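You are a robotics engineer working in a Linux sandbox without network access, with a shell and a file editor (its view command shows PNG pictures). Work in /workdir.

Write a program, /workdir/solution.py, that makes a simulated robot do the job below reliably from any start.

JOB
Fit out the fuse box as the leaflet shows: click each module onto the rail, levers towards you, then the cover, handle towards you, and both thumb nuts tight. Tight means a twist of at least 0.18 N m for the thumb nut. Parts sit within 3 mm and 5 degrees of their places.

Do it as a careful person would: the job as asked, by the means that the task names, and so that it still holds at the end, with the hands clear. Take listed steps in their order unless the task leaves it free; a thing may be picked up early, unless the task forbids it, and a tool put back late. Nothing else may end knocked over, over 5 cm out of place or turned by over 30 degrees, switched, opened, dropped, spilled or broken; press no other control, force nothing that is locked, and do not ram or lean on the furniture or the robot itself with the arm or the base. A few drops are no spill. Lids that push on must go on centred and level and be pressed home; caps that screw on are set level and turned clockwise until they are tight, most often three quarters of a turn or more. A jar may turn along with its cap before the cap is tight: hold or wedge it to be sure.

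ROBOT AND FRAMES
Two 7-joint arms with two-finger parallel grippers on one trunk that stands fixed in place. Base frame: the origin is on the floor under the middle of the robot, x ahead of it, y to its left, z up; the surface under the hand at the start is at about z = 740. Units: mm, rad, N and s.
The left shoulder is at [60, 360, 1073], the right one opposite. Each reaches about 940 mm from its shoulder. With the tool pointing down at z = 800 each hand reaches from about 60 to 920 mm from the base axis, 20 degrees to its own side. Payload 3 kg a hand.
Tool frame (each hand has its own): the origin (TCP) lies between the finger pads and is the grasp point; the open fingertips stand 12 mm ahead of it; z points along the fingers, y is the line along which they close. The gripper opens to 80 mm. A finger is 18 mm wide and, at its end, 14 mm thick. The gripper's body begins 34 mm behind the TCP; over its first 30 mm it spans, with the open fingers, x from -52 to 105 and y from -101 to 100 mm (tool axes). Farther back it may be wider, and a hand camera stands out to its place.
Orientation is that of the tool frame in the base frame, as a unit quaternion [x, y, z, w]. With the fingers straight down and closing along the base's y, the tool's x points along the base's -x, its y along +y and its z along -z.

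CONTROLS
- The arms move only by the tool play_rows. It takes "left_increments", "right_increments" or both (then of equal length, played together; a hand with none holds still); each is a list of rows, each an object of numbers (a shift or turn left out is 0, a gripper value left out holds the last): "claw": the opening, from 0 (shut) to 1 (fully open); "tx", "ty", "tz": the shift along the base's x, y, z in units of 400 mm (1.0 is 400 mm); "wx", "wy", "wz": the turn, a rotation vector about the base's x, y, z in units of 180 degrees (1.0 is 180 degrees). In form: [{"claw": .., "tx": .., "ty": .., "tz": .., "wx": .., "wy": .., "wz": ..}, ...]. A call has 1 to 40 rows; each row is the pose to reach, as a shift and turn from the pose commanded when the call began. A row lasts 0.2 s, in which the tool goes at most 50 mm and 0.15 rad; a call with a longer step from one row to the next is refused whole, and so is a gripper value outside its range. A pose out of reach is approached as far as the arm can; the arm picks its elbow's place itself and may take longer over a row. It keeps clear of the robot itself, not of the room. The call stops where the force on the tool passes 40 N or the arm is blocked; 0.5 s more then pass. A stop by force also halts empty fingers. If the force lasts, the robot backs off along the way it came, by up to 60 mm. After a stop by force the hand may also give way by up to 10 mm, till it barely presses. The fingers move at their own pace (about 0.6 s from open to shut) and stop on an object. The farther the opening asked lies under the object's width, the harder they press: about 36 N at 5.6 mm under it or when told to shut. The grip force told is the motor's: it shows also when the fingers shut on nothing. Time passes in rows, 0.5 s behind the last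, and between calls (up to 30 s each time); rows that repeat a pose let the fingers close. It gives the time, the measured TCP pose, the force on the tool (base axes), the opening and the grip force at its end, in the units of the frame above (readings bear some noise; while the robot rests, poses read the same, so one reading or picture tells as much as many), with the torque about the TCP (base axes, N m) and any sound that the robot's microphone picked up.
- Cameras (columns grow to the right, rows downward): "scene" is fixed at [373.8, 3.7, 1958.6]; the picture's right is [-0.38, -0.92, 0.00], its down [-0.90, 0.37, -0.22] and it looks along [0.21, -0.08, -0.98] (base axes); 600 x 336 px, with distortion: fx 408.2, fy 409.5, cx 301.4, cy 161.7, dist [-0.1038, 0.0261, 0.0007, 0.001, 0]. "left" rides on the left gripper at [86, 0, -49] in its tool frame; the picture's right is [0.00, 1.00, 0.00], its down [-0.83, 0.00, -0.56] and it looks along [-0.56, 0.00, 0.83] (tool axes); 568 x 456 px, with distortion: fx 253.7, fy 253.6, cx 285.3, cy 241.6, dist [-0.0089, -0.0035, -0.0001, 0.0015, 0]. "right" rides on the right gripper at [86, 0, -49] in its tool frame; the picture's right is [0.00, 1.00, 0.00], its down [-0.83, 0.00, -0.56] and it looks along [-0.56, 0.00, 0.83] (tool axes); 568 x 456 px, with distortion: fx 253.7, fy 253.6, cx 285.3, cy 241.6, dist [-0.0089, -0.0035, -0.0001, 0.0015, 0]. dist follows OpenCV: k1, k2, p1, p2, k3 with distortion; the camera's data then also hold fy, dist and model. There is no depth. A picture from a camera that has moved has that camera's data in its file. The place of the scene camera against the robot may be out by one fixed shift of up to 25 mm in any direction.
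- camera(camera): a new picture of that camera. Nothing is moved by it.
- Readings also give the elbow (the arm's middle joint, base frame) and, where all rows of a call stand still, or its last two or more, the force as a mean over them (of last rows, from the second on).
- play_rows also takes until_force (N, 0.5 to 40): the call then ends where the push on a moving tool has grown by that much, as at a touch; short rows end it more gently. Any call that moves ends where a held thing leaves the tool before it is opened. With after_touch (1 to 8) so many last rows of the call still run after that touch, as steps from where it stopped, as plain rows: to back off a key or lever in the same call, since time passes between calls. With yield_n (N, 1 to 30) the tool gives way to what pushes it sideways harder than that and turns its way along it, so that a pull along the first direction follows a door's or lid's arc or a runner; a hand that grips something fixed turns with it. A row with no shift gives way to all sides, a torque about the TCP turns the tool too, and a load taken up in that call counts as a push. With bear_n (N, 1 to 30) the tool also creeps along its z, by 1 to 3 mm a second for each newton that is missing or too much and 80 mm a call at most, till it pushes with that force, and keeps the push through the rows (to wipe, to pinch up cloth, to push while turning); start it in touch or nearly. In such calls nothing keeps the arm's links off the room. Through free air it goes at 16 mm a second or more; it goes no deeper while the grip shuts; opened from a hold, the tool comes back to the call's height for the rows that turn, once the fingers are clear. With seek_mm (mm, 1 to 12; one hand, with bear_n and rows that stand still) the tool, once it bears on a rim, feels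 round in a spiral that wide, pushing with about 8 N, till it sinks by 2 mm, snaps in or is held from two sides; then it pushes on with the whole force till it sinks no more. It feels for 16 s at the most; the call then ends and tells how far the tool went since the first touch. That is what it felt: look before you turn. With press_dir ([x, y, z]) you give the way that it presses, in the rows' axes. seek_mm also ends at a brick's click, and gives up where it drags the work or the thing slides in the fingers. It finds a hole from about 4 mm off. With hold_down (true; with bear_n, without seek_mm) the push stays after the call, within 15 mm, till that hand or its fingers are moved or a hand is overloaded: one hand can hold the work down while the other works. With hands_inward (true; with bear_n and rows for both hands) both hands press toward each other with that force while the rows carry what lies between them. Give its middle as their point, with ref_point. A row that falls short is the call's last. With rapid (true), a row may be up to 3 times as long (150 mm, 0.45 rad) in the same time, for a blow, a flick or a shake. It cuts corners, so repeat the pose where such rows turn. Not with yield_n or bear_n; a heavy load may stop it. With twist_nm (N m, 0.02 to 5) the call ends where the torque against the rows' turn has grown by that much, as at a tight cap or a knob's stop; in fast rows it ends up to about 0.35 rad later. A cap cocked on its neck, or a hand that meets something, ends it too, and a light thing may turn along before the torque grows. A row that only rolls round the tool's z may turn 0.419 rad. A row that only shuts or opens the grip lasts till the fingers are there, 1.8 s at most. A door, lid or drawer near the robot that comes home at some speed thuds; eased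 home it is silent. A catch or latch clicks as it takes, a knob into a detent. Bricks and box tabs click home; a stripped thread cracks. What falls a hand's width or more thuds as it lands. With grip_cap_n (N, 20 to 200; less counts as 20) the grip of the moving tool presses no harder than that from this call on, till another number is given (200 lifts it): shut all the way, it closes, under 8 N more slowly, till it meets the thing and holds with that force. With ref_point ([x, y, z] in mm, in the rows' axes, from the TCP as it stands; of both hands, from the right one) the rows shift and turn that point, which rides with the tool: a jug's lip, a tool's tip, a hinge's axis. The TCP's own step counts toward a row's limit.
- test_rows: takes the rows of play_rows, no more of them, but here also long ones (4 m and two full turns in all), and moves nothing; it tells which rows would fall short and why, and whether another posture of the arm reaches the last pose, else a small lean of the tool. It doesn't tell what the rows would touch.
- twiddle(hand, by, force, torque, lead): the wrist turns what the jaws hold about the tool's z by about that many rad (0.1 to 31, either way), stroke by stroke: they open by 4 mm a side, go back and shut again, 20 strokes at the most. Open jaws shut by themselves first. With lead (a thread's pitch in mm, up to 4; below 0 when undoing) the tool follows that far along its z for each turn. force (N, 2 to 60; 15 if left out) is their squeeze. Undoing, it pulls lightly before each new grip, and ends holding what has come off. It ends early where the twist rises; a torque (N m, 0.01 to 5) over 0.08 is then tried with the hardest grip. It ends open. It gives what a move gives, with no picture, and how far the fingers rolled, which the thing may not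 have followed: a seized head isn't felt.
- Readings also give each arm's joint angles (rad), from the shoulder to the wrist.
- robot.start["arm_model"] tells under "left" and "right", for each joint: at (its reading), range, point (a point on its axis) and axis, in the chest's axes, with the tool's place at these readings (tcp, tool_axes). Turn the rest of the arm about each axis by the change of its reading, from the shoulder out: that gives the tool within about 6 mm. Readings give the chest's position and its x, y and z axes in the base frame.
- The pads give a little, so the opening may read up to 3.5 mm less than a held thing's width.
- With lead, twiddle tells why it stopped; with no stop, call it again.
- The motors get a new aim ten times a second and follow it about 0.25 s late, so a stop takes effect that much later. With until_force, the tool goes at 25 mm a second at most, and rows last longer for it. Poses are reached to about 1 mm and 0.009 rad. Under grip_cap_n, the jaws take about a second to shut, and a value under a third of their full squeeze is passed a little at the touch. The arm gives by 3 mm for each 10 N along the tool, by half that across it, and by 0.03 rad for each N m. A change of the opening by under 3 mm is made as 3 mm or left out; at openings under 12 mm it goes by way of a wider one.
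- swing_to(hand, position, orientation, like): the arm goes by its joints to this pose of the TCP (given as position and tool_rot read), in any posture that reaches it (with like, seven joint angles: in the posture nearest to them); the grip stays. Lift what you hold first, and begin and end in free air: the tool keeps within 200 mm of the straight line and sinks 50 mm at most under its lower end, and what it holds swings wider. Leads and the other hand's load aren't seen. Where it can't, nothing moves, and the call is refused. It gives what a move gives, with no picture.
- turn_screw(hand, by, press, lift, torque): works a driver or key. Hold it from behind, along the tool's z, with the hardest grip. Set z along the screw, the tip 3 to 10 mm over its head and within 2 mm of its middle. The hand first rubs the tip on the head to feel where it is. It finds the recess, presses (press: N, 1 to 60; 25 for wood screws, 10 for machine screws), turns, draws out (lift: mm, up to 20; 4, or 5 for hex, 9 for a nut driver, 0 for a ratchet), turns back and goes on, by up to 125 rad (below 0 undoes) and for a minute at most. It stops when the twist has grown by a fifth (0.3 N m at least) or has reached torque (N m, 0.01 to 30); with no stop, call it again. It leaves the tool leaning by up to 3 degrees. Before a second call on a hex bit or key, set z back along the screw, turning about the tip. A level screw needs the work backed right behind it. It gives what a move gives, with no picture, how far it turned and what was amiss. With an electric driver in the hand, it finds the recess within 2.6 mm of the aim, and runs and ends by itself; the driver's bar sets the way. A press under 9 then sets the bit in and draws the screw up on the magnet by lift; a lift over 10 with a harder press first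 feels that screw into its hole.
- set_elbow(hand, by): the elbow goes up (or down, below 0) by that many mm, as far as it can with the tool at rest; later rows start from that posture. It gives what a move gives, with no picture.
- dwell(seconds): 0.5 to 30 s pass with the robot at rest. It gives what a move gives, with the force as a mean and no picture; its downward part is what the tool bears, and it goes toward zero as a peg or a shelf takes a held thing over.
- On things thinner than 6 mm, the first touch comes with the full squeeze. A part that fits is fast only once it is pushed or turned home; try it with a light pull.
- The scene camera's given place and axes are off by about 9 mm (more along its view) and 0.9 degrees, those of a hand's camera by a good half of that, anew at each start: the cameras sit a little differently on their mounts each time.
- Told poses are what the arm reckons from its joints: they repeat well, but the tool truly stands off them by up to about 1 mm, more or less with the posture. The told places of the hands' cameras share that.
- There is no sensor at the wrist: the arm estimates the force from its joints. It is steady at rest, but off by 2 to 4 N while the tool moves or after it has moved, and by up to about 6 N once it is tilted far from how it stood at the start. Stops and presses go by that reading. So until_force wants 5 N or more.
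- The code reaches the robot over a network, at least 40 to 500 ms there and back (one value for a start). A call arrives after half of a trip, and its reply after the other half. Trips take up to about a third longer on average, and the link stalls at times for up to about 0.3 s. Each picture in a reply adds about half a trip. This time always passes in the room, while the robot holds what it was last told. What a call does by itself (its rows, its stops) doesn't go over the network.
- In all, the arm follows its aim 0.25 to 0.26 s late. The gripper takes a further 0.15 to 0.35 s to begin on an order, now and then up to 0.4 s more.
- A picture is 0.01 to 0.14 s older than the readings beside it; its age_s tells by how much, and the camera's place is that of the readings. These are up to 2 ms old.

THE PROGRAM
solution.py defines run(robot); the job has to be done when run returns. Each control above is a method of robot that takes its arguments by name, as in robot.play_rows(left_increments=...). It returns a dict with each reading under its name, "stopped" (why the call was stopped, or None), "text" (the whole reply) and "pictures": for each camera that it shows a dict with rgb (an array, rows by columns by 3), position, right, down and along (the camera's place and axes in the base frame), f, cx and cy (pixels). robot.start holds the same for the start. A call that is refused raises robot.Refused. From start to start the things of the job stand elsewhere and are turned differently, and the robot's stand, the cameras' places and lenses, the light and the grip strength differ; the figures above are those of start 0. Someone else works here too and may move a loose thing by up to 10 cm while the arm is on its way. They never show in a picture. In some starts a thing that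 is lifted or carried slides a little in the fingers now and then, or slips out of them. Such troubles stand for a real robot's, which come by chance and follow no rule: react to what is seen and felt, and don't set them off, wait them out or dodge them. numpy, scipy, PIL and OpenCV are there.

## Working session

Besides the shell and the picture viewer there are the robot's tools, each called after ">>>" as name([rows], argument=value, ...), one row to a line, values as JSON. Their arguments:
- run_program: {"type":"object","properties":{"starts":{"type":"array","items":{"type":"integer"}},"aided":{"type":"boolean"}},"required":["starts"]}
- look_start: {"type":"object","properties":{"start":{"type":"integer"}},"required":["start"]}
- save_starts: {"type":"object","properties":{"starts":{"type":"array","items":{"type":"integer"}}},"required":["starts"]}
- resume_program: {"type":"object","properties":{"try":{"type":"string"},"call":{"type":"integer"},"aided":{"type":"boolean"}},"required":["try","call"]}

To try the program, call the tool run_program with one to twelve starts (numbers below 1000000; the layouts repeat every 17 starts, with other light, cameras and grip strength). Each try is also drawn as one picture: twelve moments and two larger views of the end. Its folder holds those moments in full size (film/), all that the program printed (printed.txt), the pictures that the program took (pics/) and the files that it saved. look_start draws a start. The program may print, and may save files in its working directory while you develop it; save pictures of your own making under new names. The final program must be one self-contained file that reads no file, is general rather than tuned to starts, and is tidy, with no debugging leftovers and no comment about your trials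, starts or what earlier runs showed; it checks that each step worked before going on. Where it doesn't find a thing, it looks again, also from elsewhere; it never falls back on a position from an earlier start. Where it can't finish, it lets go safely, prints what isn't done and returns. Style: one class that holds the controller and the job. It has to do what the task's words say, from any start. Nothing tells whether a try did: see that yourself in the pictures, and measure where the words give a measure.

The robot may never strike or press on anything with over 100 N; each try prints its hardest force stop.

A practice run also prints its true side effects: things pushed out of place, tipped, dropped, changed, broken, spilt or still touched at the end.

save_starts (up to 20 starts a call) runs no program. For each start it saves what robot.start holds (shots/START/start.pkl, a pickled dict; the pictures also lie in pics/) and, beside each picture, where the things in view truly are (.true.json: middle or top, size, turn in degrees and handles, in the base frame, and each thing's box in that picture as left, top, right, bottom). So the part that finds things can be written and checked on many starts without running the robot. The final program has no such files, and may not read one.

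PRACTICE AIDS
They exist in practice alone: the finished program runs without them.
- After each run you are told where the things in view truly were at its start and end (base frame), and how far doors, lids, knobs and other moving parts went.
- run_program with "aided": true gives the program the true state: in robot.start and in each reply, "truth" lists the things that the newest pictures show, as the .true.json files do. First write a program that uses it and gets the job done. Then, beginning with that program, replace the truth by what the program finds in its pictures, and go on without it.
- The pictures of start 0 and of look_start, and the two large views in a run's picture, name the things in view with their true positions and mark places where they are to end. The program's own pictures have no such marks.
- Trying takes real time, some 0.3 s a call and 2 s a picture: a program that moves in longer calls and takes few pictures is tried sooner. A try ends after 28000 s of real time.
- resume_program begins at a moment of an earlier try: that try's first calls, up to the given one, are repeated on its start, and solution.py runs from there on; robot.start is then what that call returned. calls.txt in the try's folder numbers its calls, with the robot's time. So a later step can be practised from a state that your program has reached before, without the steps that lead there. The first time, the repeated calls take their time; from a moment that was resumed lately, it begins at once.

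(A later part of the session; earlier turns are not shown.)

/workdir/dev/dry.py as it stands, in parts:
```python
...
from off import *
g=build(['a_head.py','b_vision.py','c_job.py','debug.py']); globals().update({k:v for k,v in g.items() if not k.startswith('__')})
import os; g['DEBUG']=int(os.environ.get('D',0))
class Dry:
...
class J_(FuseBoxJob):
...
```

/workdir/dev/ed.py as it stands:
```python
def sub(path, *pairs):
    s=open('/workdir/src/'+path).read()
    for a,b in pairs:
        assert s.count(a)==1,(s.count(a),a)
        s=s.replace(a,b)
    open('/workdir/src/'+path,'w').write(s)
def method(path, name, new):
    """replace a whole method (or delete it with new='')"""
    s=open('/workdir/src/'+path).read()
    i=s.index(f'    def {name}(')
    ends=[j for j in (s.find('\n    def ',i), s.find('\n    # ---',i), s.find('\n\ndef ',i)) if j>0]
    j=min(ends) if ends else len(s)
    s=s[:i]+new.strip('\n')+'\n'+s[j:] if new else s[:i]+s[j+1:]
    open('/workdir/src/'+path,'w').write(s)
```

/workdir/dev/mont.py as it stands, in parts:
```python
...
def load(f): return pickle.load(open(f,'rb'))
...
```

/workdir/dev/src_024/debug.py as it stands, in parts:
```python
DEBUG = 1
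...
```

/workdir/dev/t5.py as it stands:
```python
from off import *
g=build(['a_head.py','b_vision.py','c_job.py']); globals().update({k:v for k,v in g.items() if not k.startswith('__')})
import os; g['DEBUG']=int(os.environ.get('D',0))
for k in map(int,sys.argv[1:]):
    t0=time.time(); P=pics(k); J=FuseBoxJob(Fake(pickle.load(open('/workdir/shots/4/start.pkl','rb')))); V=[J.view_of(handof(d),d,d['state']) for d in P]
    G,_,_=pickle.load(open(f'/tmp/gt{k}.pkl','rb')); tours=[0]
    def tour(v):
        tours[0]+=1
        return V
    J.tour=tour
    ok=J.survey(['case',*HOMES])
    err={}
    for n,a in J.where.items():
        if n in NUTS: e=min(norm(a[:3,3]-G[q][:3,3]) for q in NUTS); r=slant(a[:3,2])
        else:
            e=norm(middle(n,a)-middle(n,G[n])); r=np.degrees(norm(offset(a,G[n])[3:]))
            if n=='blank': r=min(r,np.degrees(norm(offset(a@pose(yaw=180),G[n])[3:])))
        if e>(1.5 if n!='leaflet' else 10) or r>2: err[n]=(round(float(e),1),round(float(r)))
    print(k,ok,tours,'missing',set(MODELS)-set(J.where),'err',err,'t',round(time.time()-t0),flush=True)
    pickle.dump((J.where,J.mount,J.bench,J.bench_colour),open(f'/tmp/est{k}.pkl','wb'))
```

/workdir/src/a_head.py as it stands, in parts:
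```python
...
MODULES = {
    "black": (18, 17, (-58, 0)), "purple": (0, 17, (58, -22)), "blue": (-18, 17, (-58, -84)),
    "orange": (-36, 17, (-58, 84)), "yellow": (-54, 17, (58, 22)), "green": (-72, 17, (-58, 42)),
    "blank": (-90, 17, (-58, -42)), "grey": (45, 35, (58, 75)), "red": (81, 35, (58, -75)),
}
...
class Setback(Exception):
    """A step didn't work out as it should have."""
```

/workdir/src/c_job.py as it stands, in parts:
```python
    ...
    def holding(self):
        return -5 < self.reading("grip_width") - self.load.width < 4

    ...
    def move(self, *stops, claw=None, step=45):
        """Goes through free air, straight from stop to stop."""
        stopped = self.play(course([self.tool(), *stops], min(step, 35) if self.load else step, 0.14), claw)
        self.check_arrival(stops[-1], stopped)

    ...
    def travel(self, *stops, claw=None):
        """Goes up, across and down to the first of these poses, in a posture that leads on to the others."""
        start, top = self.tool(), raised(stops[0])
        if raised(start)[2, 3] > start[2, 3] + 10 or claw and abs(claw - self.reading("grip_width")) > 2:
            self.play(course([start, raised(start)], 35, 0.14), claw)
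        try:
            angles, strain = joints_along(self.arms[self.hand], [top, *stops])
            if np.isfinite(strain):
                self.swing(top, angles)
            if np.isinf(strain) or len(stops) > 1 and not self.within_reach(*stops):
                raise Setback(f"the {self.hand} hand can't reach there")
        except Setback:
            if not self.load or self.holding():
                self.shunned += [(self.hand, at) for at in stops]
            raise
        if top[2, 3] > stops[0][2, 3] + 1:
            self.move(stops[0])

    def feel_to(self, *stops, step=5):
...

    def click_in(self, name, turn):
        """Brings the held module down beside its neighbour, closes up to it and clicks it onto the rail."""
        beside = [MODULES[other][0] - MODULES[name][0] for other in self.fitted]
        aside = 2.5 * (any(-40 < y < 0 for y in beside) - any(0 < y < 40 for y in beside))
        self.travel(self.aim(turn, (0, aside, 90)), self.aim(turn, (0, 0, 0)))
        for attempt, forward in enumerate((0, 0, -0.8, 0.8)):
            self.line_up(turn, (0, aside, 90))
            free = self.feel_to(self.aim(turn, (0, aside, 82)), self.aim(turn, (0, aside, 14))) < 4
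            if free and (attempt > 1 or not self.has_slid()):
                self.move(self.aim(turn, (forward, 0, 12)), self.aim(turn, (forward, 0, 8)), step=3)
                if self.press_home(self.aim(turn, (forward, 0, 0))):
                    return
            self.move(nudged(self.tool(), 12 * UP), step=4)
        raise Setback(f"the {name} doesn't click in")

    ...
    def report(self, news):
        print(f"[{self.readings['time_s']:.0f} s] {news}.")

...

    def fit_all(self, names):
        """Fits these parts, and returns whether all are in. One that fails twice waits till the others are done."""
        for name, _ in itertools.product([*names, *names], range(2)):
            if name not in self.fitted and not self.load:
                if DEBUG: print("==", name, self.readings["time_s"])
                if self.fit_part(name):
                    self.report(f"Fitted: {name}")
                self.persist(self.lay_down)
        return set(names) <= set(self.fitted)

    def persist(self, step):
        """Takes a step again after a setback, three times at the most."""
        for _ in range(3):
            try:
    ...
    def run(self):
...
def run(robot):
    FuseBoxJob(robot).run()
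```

View /tmp/a.png

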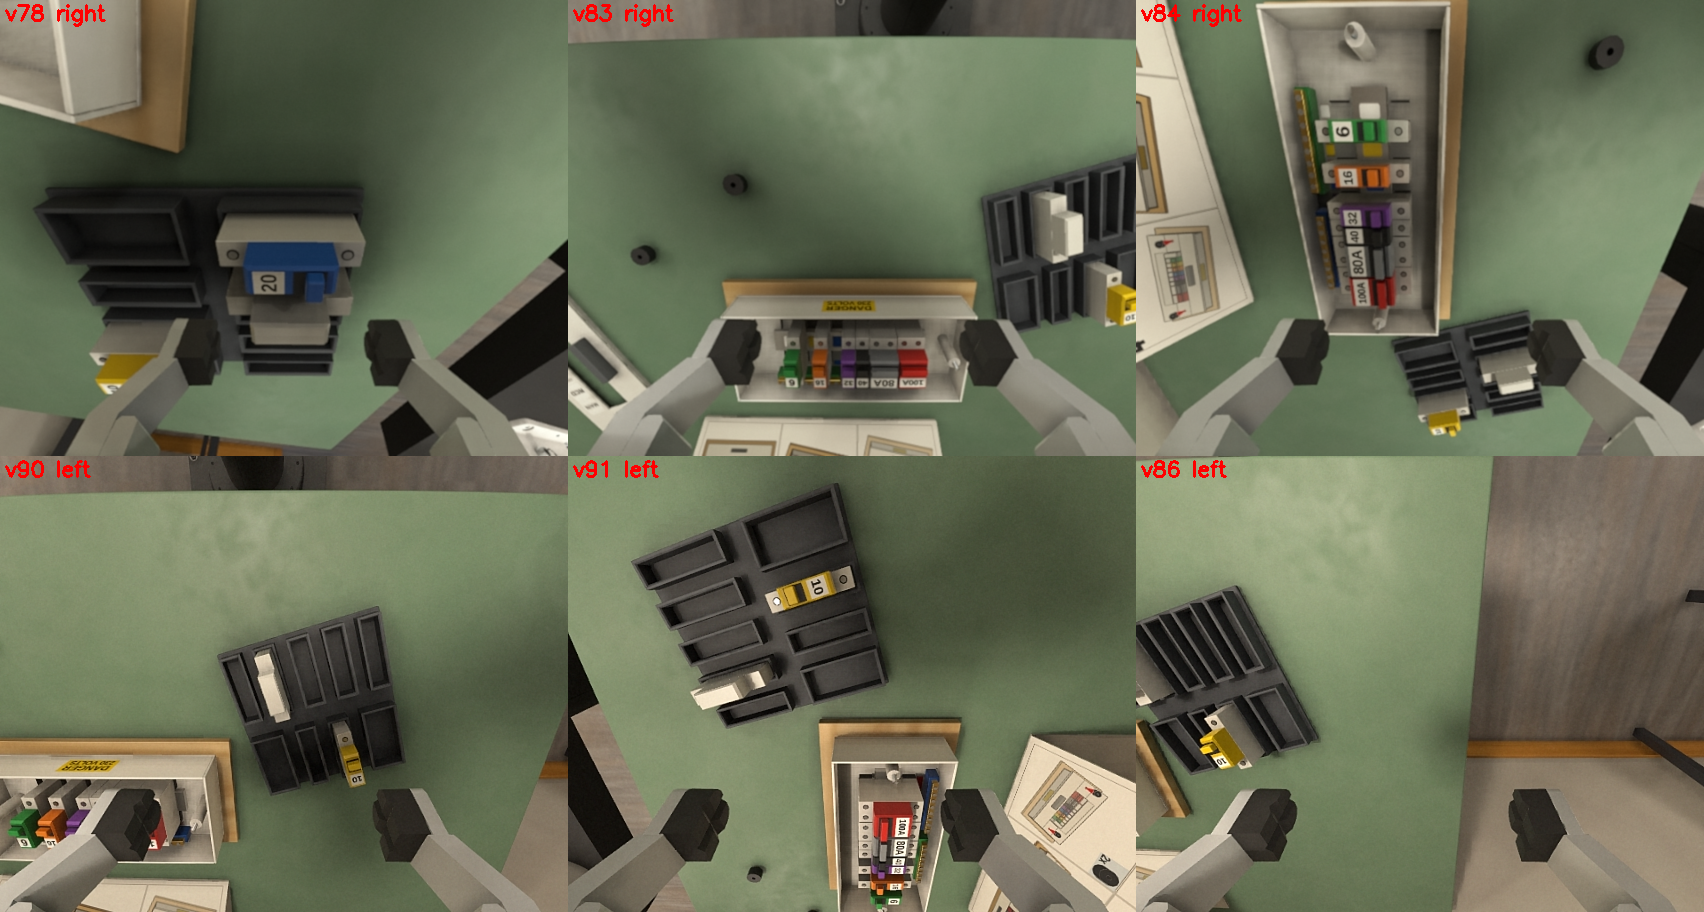

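```bash
cd /workdir/runs; sed -n '496,514p' 013_start66/printed.txt | cut -c1-200; echo; sed -n '452,492p' 023_start126/printed.txt | cut -c1-200
```

```text
    grip blank 0.7 [26, 29, 22, 22, 18, 14, 8, 12, 19, 9, 28, 7] [-0.37 -0.1  -0.28  0.03 -0.76  0.01]
    case 0.92 [ 674.   -168.89  739.42] -0.0
      > r [ 674.2 -264.1  833.7] miss [ 0.2 -0.1  0.7 -0.3 -0.2  0.1] F [1.4 0.2 1.9] w 44.3 {'until_force': 8}
      > r [ 674.2 -261.6  827.7] miss [-0.4 -0.2 -0.2  0.2  0.3  0.1] F [ 0.5 -0.4  2.7] w 44.3 
      > r [ 674.2 -261.6  824.5] miss [-0.1 -0.1  2.1  0.2  0.3  0.1] F [ 0.  -0.9  6.5] w 44.3 
      > r [ 674.2 -261.6  823.6] miss [ 0.   0.2  2.1 -0.1 -0.1  0.1] F [-2.1 -1.6 10.2] w 44.3 
      > r [ 674.2 -261.6  822.7] miss [ 0.7  0.3  2.4 -0.   0.   0.1] F [-2.8 -2.3 14.1] w 44.3 
      > r [ 674.2 -261.6  822.1] miss [ 0.5  0.2  2.  -0.  -0.3  0.1] F [-2.4 -2.2 19.4] w 44.3 
      > r [ 674.2 -261.6  821.1] miss [ 0.6  0.   2.2  0.  -0.4  0.1] F [-2.4 -0.7 22.5] w 44.3 
      > r [ 674.2 -261.6  820.3] miss [ 0.8 -0.3  2.2  0.2  0.1  0.1] F [-3.  -2.2 27.3] w 44.3 
      > r [ 674.2 -261.6  819.5] miss [ 1.1 -0.1  2.6  0.1  0.4 -0. ] F [-1.4 -0.6 22. ] w 44.3 
      > r [ 674.2 -261.6  819.1] miss [ 0.6 -0.2  0.6  0.1  0.2  0.1] F [-2.9 -0.4  8.4] w 44.5  heard: snap
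    pressed -0.03 True
      > r [ 679.  -261.7  835.9] miss [-0.2 -0.4 -3.3 -0.3 -0.1 -0.2] F [ 0.5 -0.7  1.1] w 44.5  heard: pop
      > r [ 678.8 -262.1  832.6] miss [-0.2  0.   0.   0.2  0.  -0.2] F [ 0.6 -0.5  1.8] w 57.4 
      > r [ 678.9 -262.1  885.6] miss [ 0.6  0.3  0.  -0.2 -0.   0. ] F [ 0.  -0.2  0.7] w 57.4 
  [v078] right [ 679.5 -261.8  885.6] t 655.3 cpu 75
    case 0.91 [ 674.58 -169.09  740.  ] -0.04
    seated blank 0.35 [ 2.42  0.65  0.26 -0.26  0.57 -0.48]

    found holder 0.64 0.92 [640.3 268.9 739.5] [0. 0. 1.] -3 of 1
    found grey 0.89 0.62 [707.9 452.6 757.4] [ 0. -1. -0.] 87 of 1
    found first nut 0.92 0.71 [ 543.7 -305.8  739.9] [0. 0. 1.] -123 of 1
    found second nut 0.94 0.53 [ 468.9 -385.8  739.9] [-0. -0.  1.] -150 of 1
    found blank 0.81 0.02 [ 639.9 -153.7  760.4] [0.   0.08 1.  ] 0 of 2
  plan blank weighed (6, 2) cpu 97
      0 right part [ 640. -154.  760.] [0.  0.1 1. ] grip [ 0. -3. 61.] w 45 lean 4 yaw 90 posture [522.  33. -33.] cost 0.17
      1 right part [ 640. -154.  759.] [-0. -0.  1.] grip [ 0. -3. 61.] w 45 lean 0 yaw -270 posture [528.  35. -26.] cost 0.41
      > l [ 400.  560. 1050.] miss [ 0.2  0.8  0.  -0.  -0.3  0.1] F [ 0.1 -0.3  0.4] w 80.0 swing [-0.53 -0.45 -0.    2.58  0.    1.   -0.53] got [-0.52 -0.45 -0.02  2.59 -0.    1.   -0.53] 
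      > r [ 400.3 -559.4 1049.2] miss [-0.5 -0.5  1.3 -0.1 -0.  -0. ] F [-1.2 -1.5 -1.5] w 57.7 
      > r [ 639.4 -164.7  920. ] miss [-0.1  1.1 -0.8 -0.   0.3 -0. ] F [-1.3 -0.7 -1.9] w 57.7 swing [ 0.31  0.36 -0.    2.    0.1   0.76 -1.33] got [ 0.3   0.37  0.02  2.    0.1   0.76 -1.32] 
  [v071] right [ 639.3 -163.6  919.2] t 435.7 cpu 98
    found blank 0.83 0.08 [ 640.4 -153.3  760.2] [0.   0.08 1.  ] 0 of 1
      > r [ 640.1 -164.5  865.7] miss [ 0.3 -1.   1.5  0.2 -0.4 -0. ] F [ 0.1 -0.7  1.2] w 57.7 
  [v072] right [ 640.4 -165.5  867.2] t 437.0 cpu 98
    found blank 0.72 0.1 [ 640.4 -153.5  761.1] [0.   0.08 1.  ] 0 of 2
      > r [ 640.2 -161.5  821.7] miss [ 0.4 -0.2 -0.7  0.1 -0.   0.1] F [-3.9 -0.8  0.9] w 57.7 {'until_force': 8}
      > r [ 640.6 -161.7  821. ] miss [-0.2  0.1  0.1  0.   0.   0. ] F [-3.6 -1.2  1. ] w 44.3 
      > r [ 640.4 -161.6  851.1] miss [-0.3 -0.2 -0.2  0.   0.   0. ] F [-0.9 -0.7 -0.2] w 44.3  heard: pop
      > r [ 640.1 -161.8  920. ] miss [-0.4 -0.2 -0.2 -0.1  0.1  0. ] F [-2.7 -1.2 -1. ] w 44.3 
  plan blank weighed (2, 2) cpu 99
      0 right part [ 640. -154.  860.] [0.  0.1 1. ] grip [ 0.  -3.1 60.4] w 45 lean 5 yaw -270 posture [522.  43. -32.] cost 0.0
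      1 right part [ 640. -154.  759.] [-0. -0.  1.] grip [ 0.  -3.1 60.4] w 45 lean 0 yaw -270 posture [528.  35. -26.] cost 0.18
      > r [ 639.7 -159.4  920. ] miss [ 0.2 -0.5  0.1  0.1 -0.1 -0.2] F [-0.7 -0.5  0. ] w 44.3 swing [ 0.33  0.38 -0.    1.97  0.    0.8  -1.24] got [ 0.32  0.38  0.01  1.97 -0.    0.8  -1.23] 
      > r [ 639.7 -159.4  909.4] miss [-0.2  0.6  0.2 -0.1  0.2  0.3] F [-1.1 -1.2  0.9] w 44.3 
      > r [ 639.7 -159.4  909.4] miss [-0.1  0.  -1.   0.3 -0.1 -0.2] F [-1.8 -0.7  0. ] w 44.3 
  [v073] right [ 639.6 -159.4  908.4] t 447.4 cpu 99
    grip blank 0.82 [20, 12, 12, 23, 11, 12, 7, 6, 10, -3, -2, -6] [ 1.56  0.05 -0.22 -0.08  3.29  0.06]
    case 0.71 236 [640.16 -63.47 739.77] 0.02
      > r [ 640.2 -161.   832.8] miss [ 0.4 -0.2  0.7 -0.3 -0.1  0.3] F [-1.6 -0.7 -0.5] w 44.3 {'until_force': 8}
  [v074] right [ 640.6 -161.2  833.5] t 452.1 cpu 100
    still 0.5
      > r [ 640.2 -158.5  826.8] miss [-0.4  0.6  1.2  0.  -0.2 -0.2] F [-1.5  0.2  2.8] w 44.3 
      > r [ 640.2 -158.5  825. ] miss [ 0.5  0.3  1.5  0.5  0.3 -0.2] F [-3.1  1.5  6.4] w 44.3 
      > r [ 640.2 -158.5  823.5] miss [ 0.3  0.7  2.   0.  -0.1 -0.2] F [-2.4  2.4  8.8] w 44.3 
      > r [ 640.2 -158.5  822.5] miss [ 0.7  0.6  1.8  0.1  0.  -0.2] F [-3.5  2.4 11.9] w 44.3 
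      > r [ 640.2 -158.5  821.3] miss [ 0.6  0.6  2.9  0.1 -0.2 -0.2] F [-2.   2.2 16.5] w 44.3 
      > r [ 640.2 -158.5  821.2] miss [-0.1  1.  -0.2 -0.3 -0.1  0.1] F [-0.3  5.1 16.5] w 44.3  heard: snap
    pressed 2.19 True
      > r [ 642.3 -154.2  829. ] miss [-2.2 -3.2 -8.  -0.6  0.1  0.3] F [-1.4 -0.6  3.8] w 44.3 
      > r [ 640.1 -157.4  821. ] miss [ 0.   0.1 -1.1  0.   0.   0. ] F [-1.7 -2.6  0.8] w 58.3 
```

```bash
cd /workdir/dev; export OMP_NUM_THREADS=1 OPENBLAS_NUM_THREADS=1; python3 - <<'EOF'
from ed import *
sub('c_job.py',
('''                raise Setback(f"the {self.hand} hand can't reach there")
        except Setback:
            if not self.load or self.holding():
                self.shunned += [(self.hand, at) for at in stops]
            raise
        if top[2, 3] > stops[0][2, 3] + 1:
            self.move(stops[0])
''','''                raise Setback(f"the {self.hand} hand can't reach there")
            if top[2, 3] > stops[0][2, 3] + 1:
                self.move(stops[0])
        except Setback:
            if not self.load or self.holding():
                self.shunned += [(self.hand, at) for at in stops]
            raise
'''),
('''        beside = [MODULES[other][0] - MODULES[name][0] for other in self.fitted]
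        aside = 2.5 * (any(-40 < y < 0 for y in beside) - any(0 < y < 40 for y in beside))
''','''        aside = -2.5 * sum(self.neighbours(name))
'''),
('''    def click_in(self, name, turn):''','''    def neighbours(self, name):
        """The sides of a module's place along the rail, 1 or -1, on which a fitted module adjoins."""
        y, thickness, _ = MODULES[name]
        return [np.sign(their_y - y) for their_y, their_thickness, _ in map(MODULES.get, self.fitted)
                if abs(their_y - y) < (thickness + their_thickness) / 2 + 2]

    def click_in(self, name, turn):'''))
method('c_job.py','fit_all','''
    def fit_all(self, names):
        """Fits these parts, and returns whether all are in. One that fails twice waits till the others are done.
        The row of modules only grows at its ends, since a module that is pushed in between two others may wedge."""
        for name, _ in itertools.product([*names, *names], range(2)):
            if name in self.fitted or self.load or name in MODULES and self.fitted and not self.neighbours(name):
                continue
            if DEBUG: print("==", name, self.readings["time_s"])
            if self.fit_part(name):
                self.report(f"Fitted: {name}")
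            self.persist(self.lay_down)
        return set(names) <= set(self.fitted)
''')
EOF
cat > dry2.py <<'EOF'
# dry run in which chosen parts fail their first two tries
from dry import *
for k,bad in ((22,{'black':2}),(18,{'yellow':2}),(20,{'grey':2,'blank':1}),(25,{'blue':9}),(26,{'first nut':2})):
    R=Dry(k); J=R.J=J_(R); J.where,J.mount,J.bench,J.bench_colour=pickle.load(open(f'/tmp/est{k}.pkl','rb'))
    own=J.fit_part; sides=[]
    def fit_part(name):
        if bad.get(name): bad[name]-=1; return False
        if name in MODULES: sides.append(len(J.neighbours(name)))
        return own(name)
    J.fit_part=fit_part; J.report=lambda news: news.startswith('Fitted') or print('  ',news)
    J.run(); print(k,J.fitted,sides,flush=True)
EOF
(python3 dry2.py > /tmp/d2.txt 2>&1; python3 dry.py 17 18 19 20 21 22 2>&1 | grep -v "Fitted:" | cut -c1-60 > /tmp/d3.txt) & python3 dry.py 23 24 25 26 27 28 29 30 31 32 33 2>&1 | grep -v "Fitted:" | cut -c1-60 | paste - - ; wait; paste - - < /tmp/d3.txt; cat /tmp/d2.txt
```

```text
[685 s] The fuse box is fitted out.	6 cpu 25 sim 685 bla:l45/1 bla:r45/0 pur:l45/0 pur:r45/0 blu
[522 s] The fuse box is fitted out.	7 cpu 20 sim 522 bla:l45/2 pur:l45/1 blu:l45/0 ora:l45/3 yel
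[640 s] The fuse box is fitted out.	8 cpu 23 sim 640 bla:r45/0 pur:l45/1 pur:r45/0 blu:r45/0 ora
[674 s] The fuse box is fitted out.	9 cpu 25 sim 674 bla:l45/1 bla:r45/0 pur:l45/25 REFUSED via 
[475 s] The fuse box is fitted out.	10 cpu 15 sim 475 bla:l45/1 pur:l45/1 blu:l45/1 ora:l45/0 ye
[604 s] The fuse box is fitted out.	11 cpu 21 sim 604 bla:l45/0 pur:l45/1 blu:l45/1 blu:r45/0 or
[706 s] The fuse box is fitted out.	12 cpu 29 sim 706 bla:r45/0 pur:l45/0 pur:r45/0 blu:r45/0 or
[477 s] The fuse box is fitted out.	13 cpu 16 sim 477 bla:l45/0 pur:l45/1 blu:l45/0 ora:l45/0 ye
[750 s] The fuse box is fitted out.	14 cpu 29 sim 750 bla:l45/0 bla:r45/0 pur:l45/12 REFUSED via
[625 s] The fuse box is fitted out.	15 cpu 24 sim 625 bla:r45/1 pur:l45/0 pur:r45/0 blu:r45/1 or
[400 s] The fuse box is fitted out.	16 cpu 14 sim 400 bla:r45/1 pur:r45/1 blu:r45/0 ora:r45/1 ye
[545 s] The fuse box is fitted out.	0 cpu 20 sim 545 bla:r45/1 pur:l45/0 pur:r45/0 blu:r45/0 ora
[493 s] The fuse box is fitted out.	1 cpu 18 sim 493 bla:l45/1 pur:l45/1 blu:l45/2 ora:l45/1 yel
[577 s] The fuse box is fitted out.	2 cpu 23 sim 577 bla:l45/1 pur:l45/1 blu:l45/0 ora:l45/0 yel
[647 s] The fuse box is fitted out.	3 cpu 23 sim 647 bla:l45/1 bla:r45/0 pur:l45/1 pur:r45/0 blu
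[674 s] The fuse box is fitted out.	4 cpu 25 sim 674 bla:l45/0 pur:l17/25 pur:l45/12 blu:l45/12 
[541 s] The fuse box is fitted out.	5 cpu 20 sim 541 bla:r45/2 pur:l45/1 pur:r45/0 blu:r45/1 ora
   The fuse box is fitted out
22 ['purple', 'blue', 'orange', 'yellow', 'green', 'blank', 'black', 'grey', 'red', 'cover', 'first nut', 'second nut'] [0, 1, 1, 1, 1, 1, 1, 1, 1]
   The fuse box is fitted out
18 ['black', 'purple', 'blue', 'orange', 'grey', 'red', 'yellow', 'green', 'blank', 'cover', 'first nut', 'second nut'] [0, 1, 1, 1, 1, 1, 1, 1, 1]
   The fuse box is fitted out
20 ['black', 'purple', 'blue', 'orange', 'yellow', 'green', 'blank', 'grey', 'red', 'cover', 'first nut', 'second nut'] [0, 1, 1, 1, 1, 1, 1, 1, 1]
   Not fitted: blue, orange, yellow, green, blank, cover, first nut, second nut
25 ['black', 'purple', 'grey', 'red'] [0, 1, 1, 1]
   The fuse box is fitted out
26 ['black', 'purple', 'blue', 'orange', 'yellow', 'green', 'blank', 'grey', 'red', 'cover', 'second nut', 'first nut'] [0, 1, 1, 1, 1, 1, 1, 1, 1]
```

```bash
cd /workdir/dev; export OMP_NUM_THREADS=1 OPENBLAS_NUM_THREADS=1; python3 t5.py 17 18 19 20 21 22 23 24 > /tmp/t5a.txt 2>&1 & python3 t5.py 25 26 27 28 29 30 31 32 33; wait; cat /tmp/t5a.txt
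```

```text
25 True [1] missing {'assembly'} err {} t 26
26 True [1] missing {'assembly'} err {} t 19
27 True [1] missing {'assembly'} err {} t 20
28 True [1] missing {'assembly'} err {'first nut': (1.6, 0)} t 22
29 True [1] missing {'assembly'} err {'red': (1.9, 173)} t 24
30 True [1] missing {'assembly'} err {} t 34
31 True [1] missing {'assembly'} err {} t 22
32 True [1] missing {'assembly'} err {} t 29
33 True [1] missing {'assembly'} err {} t 32
17 True [1] missing {'assembly'} err {} t 29
18 True [1] missing {'assembly'} err {} t 22
19 True [1] missing {'assembly'} err {} t 24
20 True [1] missing {'assembly'} err {} t 24
21 True [1] missing {'assembly'} err {'first nut': (1.7, 0)} t 21
22 True [1] missing {'assembly'} err {'yellow': (0.6, 2), 'black': (0.9, 2), 'grey': (5.7, 99), 'blank': (4.8, 93)} t 35
23 True [1] missing {'assembly'} err {} t 22
24 True [1] missing {'assembly'} err {'purple': (0.4, 2), 'blue': (0.5, 3), 'orange': (0.9, 3), 'black': (1.1, 4)} t 37
```

```bash
cd /workdir && ls && cat mkfinal.sh && ./mkfinal.sh && wc -l solution.py && awk 'length>120' solution.py | head && grep -n -i -E "debug|truth|trial|start [0-9]" solution.py | head; md5sum solution.py; ls dev
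```

```text
dev
mk.sh
mkfinal.sh
pics
runs
shots
solution.py
src
start0
#!/bin/sh
cd /workdir; cat src/a_head.py src/b_vision.py src/c_job.py | grep -v "if DEBUG" > solution.py; python3 -m py_compile solution.py; rm -rf __pycache__
1789 solution.py
827:        """Climbs from a pose to where the colours fit best, by random trials that narrow down."""
1106:        expected, trials = self.where[name], []
1114:                trials.append((score, support([edges]), self.where[name]))
1115:        score, edges, self.where[name] = max(trials, key=lambda trial: trial[0], default=(0, 0, expected))
aa5f5328a94239db5ed2ce3fff0d7a19  solution.py
ba1.py
base.py
dry.py
dry2.py
e1.py
e2.py
e3.py
e4.py
e5.py
e6.py
ed.py
fc.py
flip.py
geo.py
jumps.py
k1.py
k2.py
kin.py
l1.py
l2.py
l3.py
l4.py
lf.py
m_case.py
m_cov.py
m_mod.py
m_mod2.py
m_nut.py
mc.py
meas.py
mont.py
n1.py
n2.py
n3.py
n4.py
n5.py
n6.py
o1.py
o2.py
off.py
order.py
rp.py
rv.py
s1.py
s2.py
s3.py
s4.py
sb.py
sb2.py
src_024
stress.py
sw.py
sw2.py
t1.py
t10.py
t11.py
t12.py
t12crop.py
t13.py
t14.py
t15.py
t16.py
t17.py
t18.py
t19.py
t2.py
t3.py
t4.py
t5.py
t5old.py
t6.py
t7.py
t8.py
t9.py
tm.py
top.py
```

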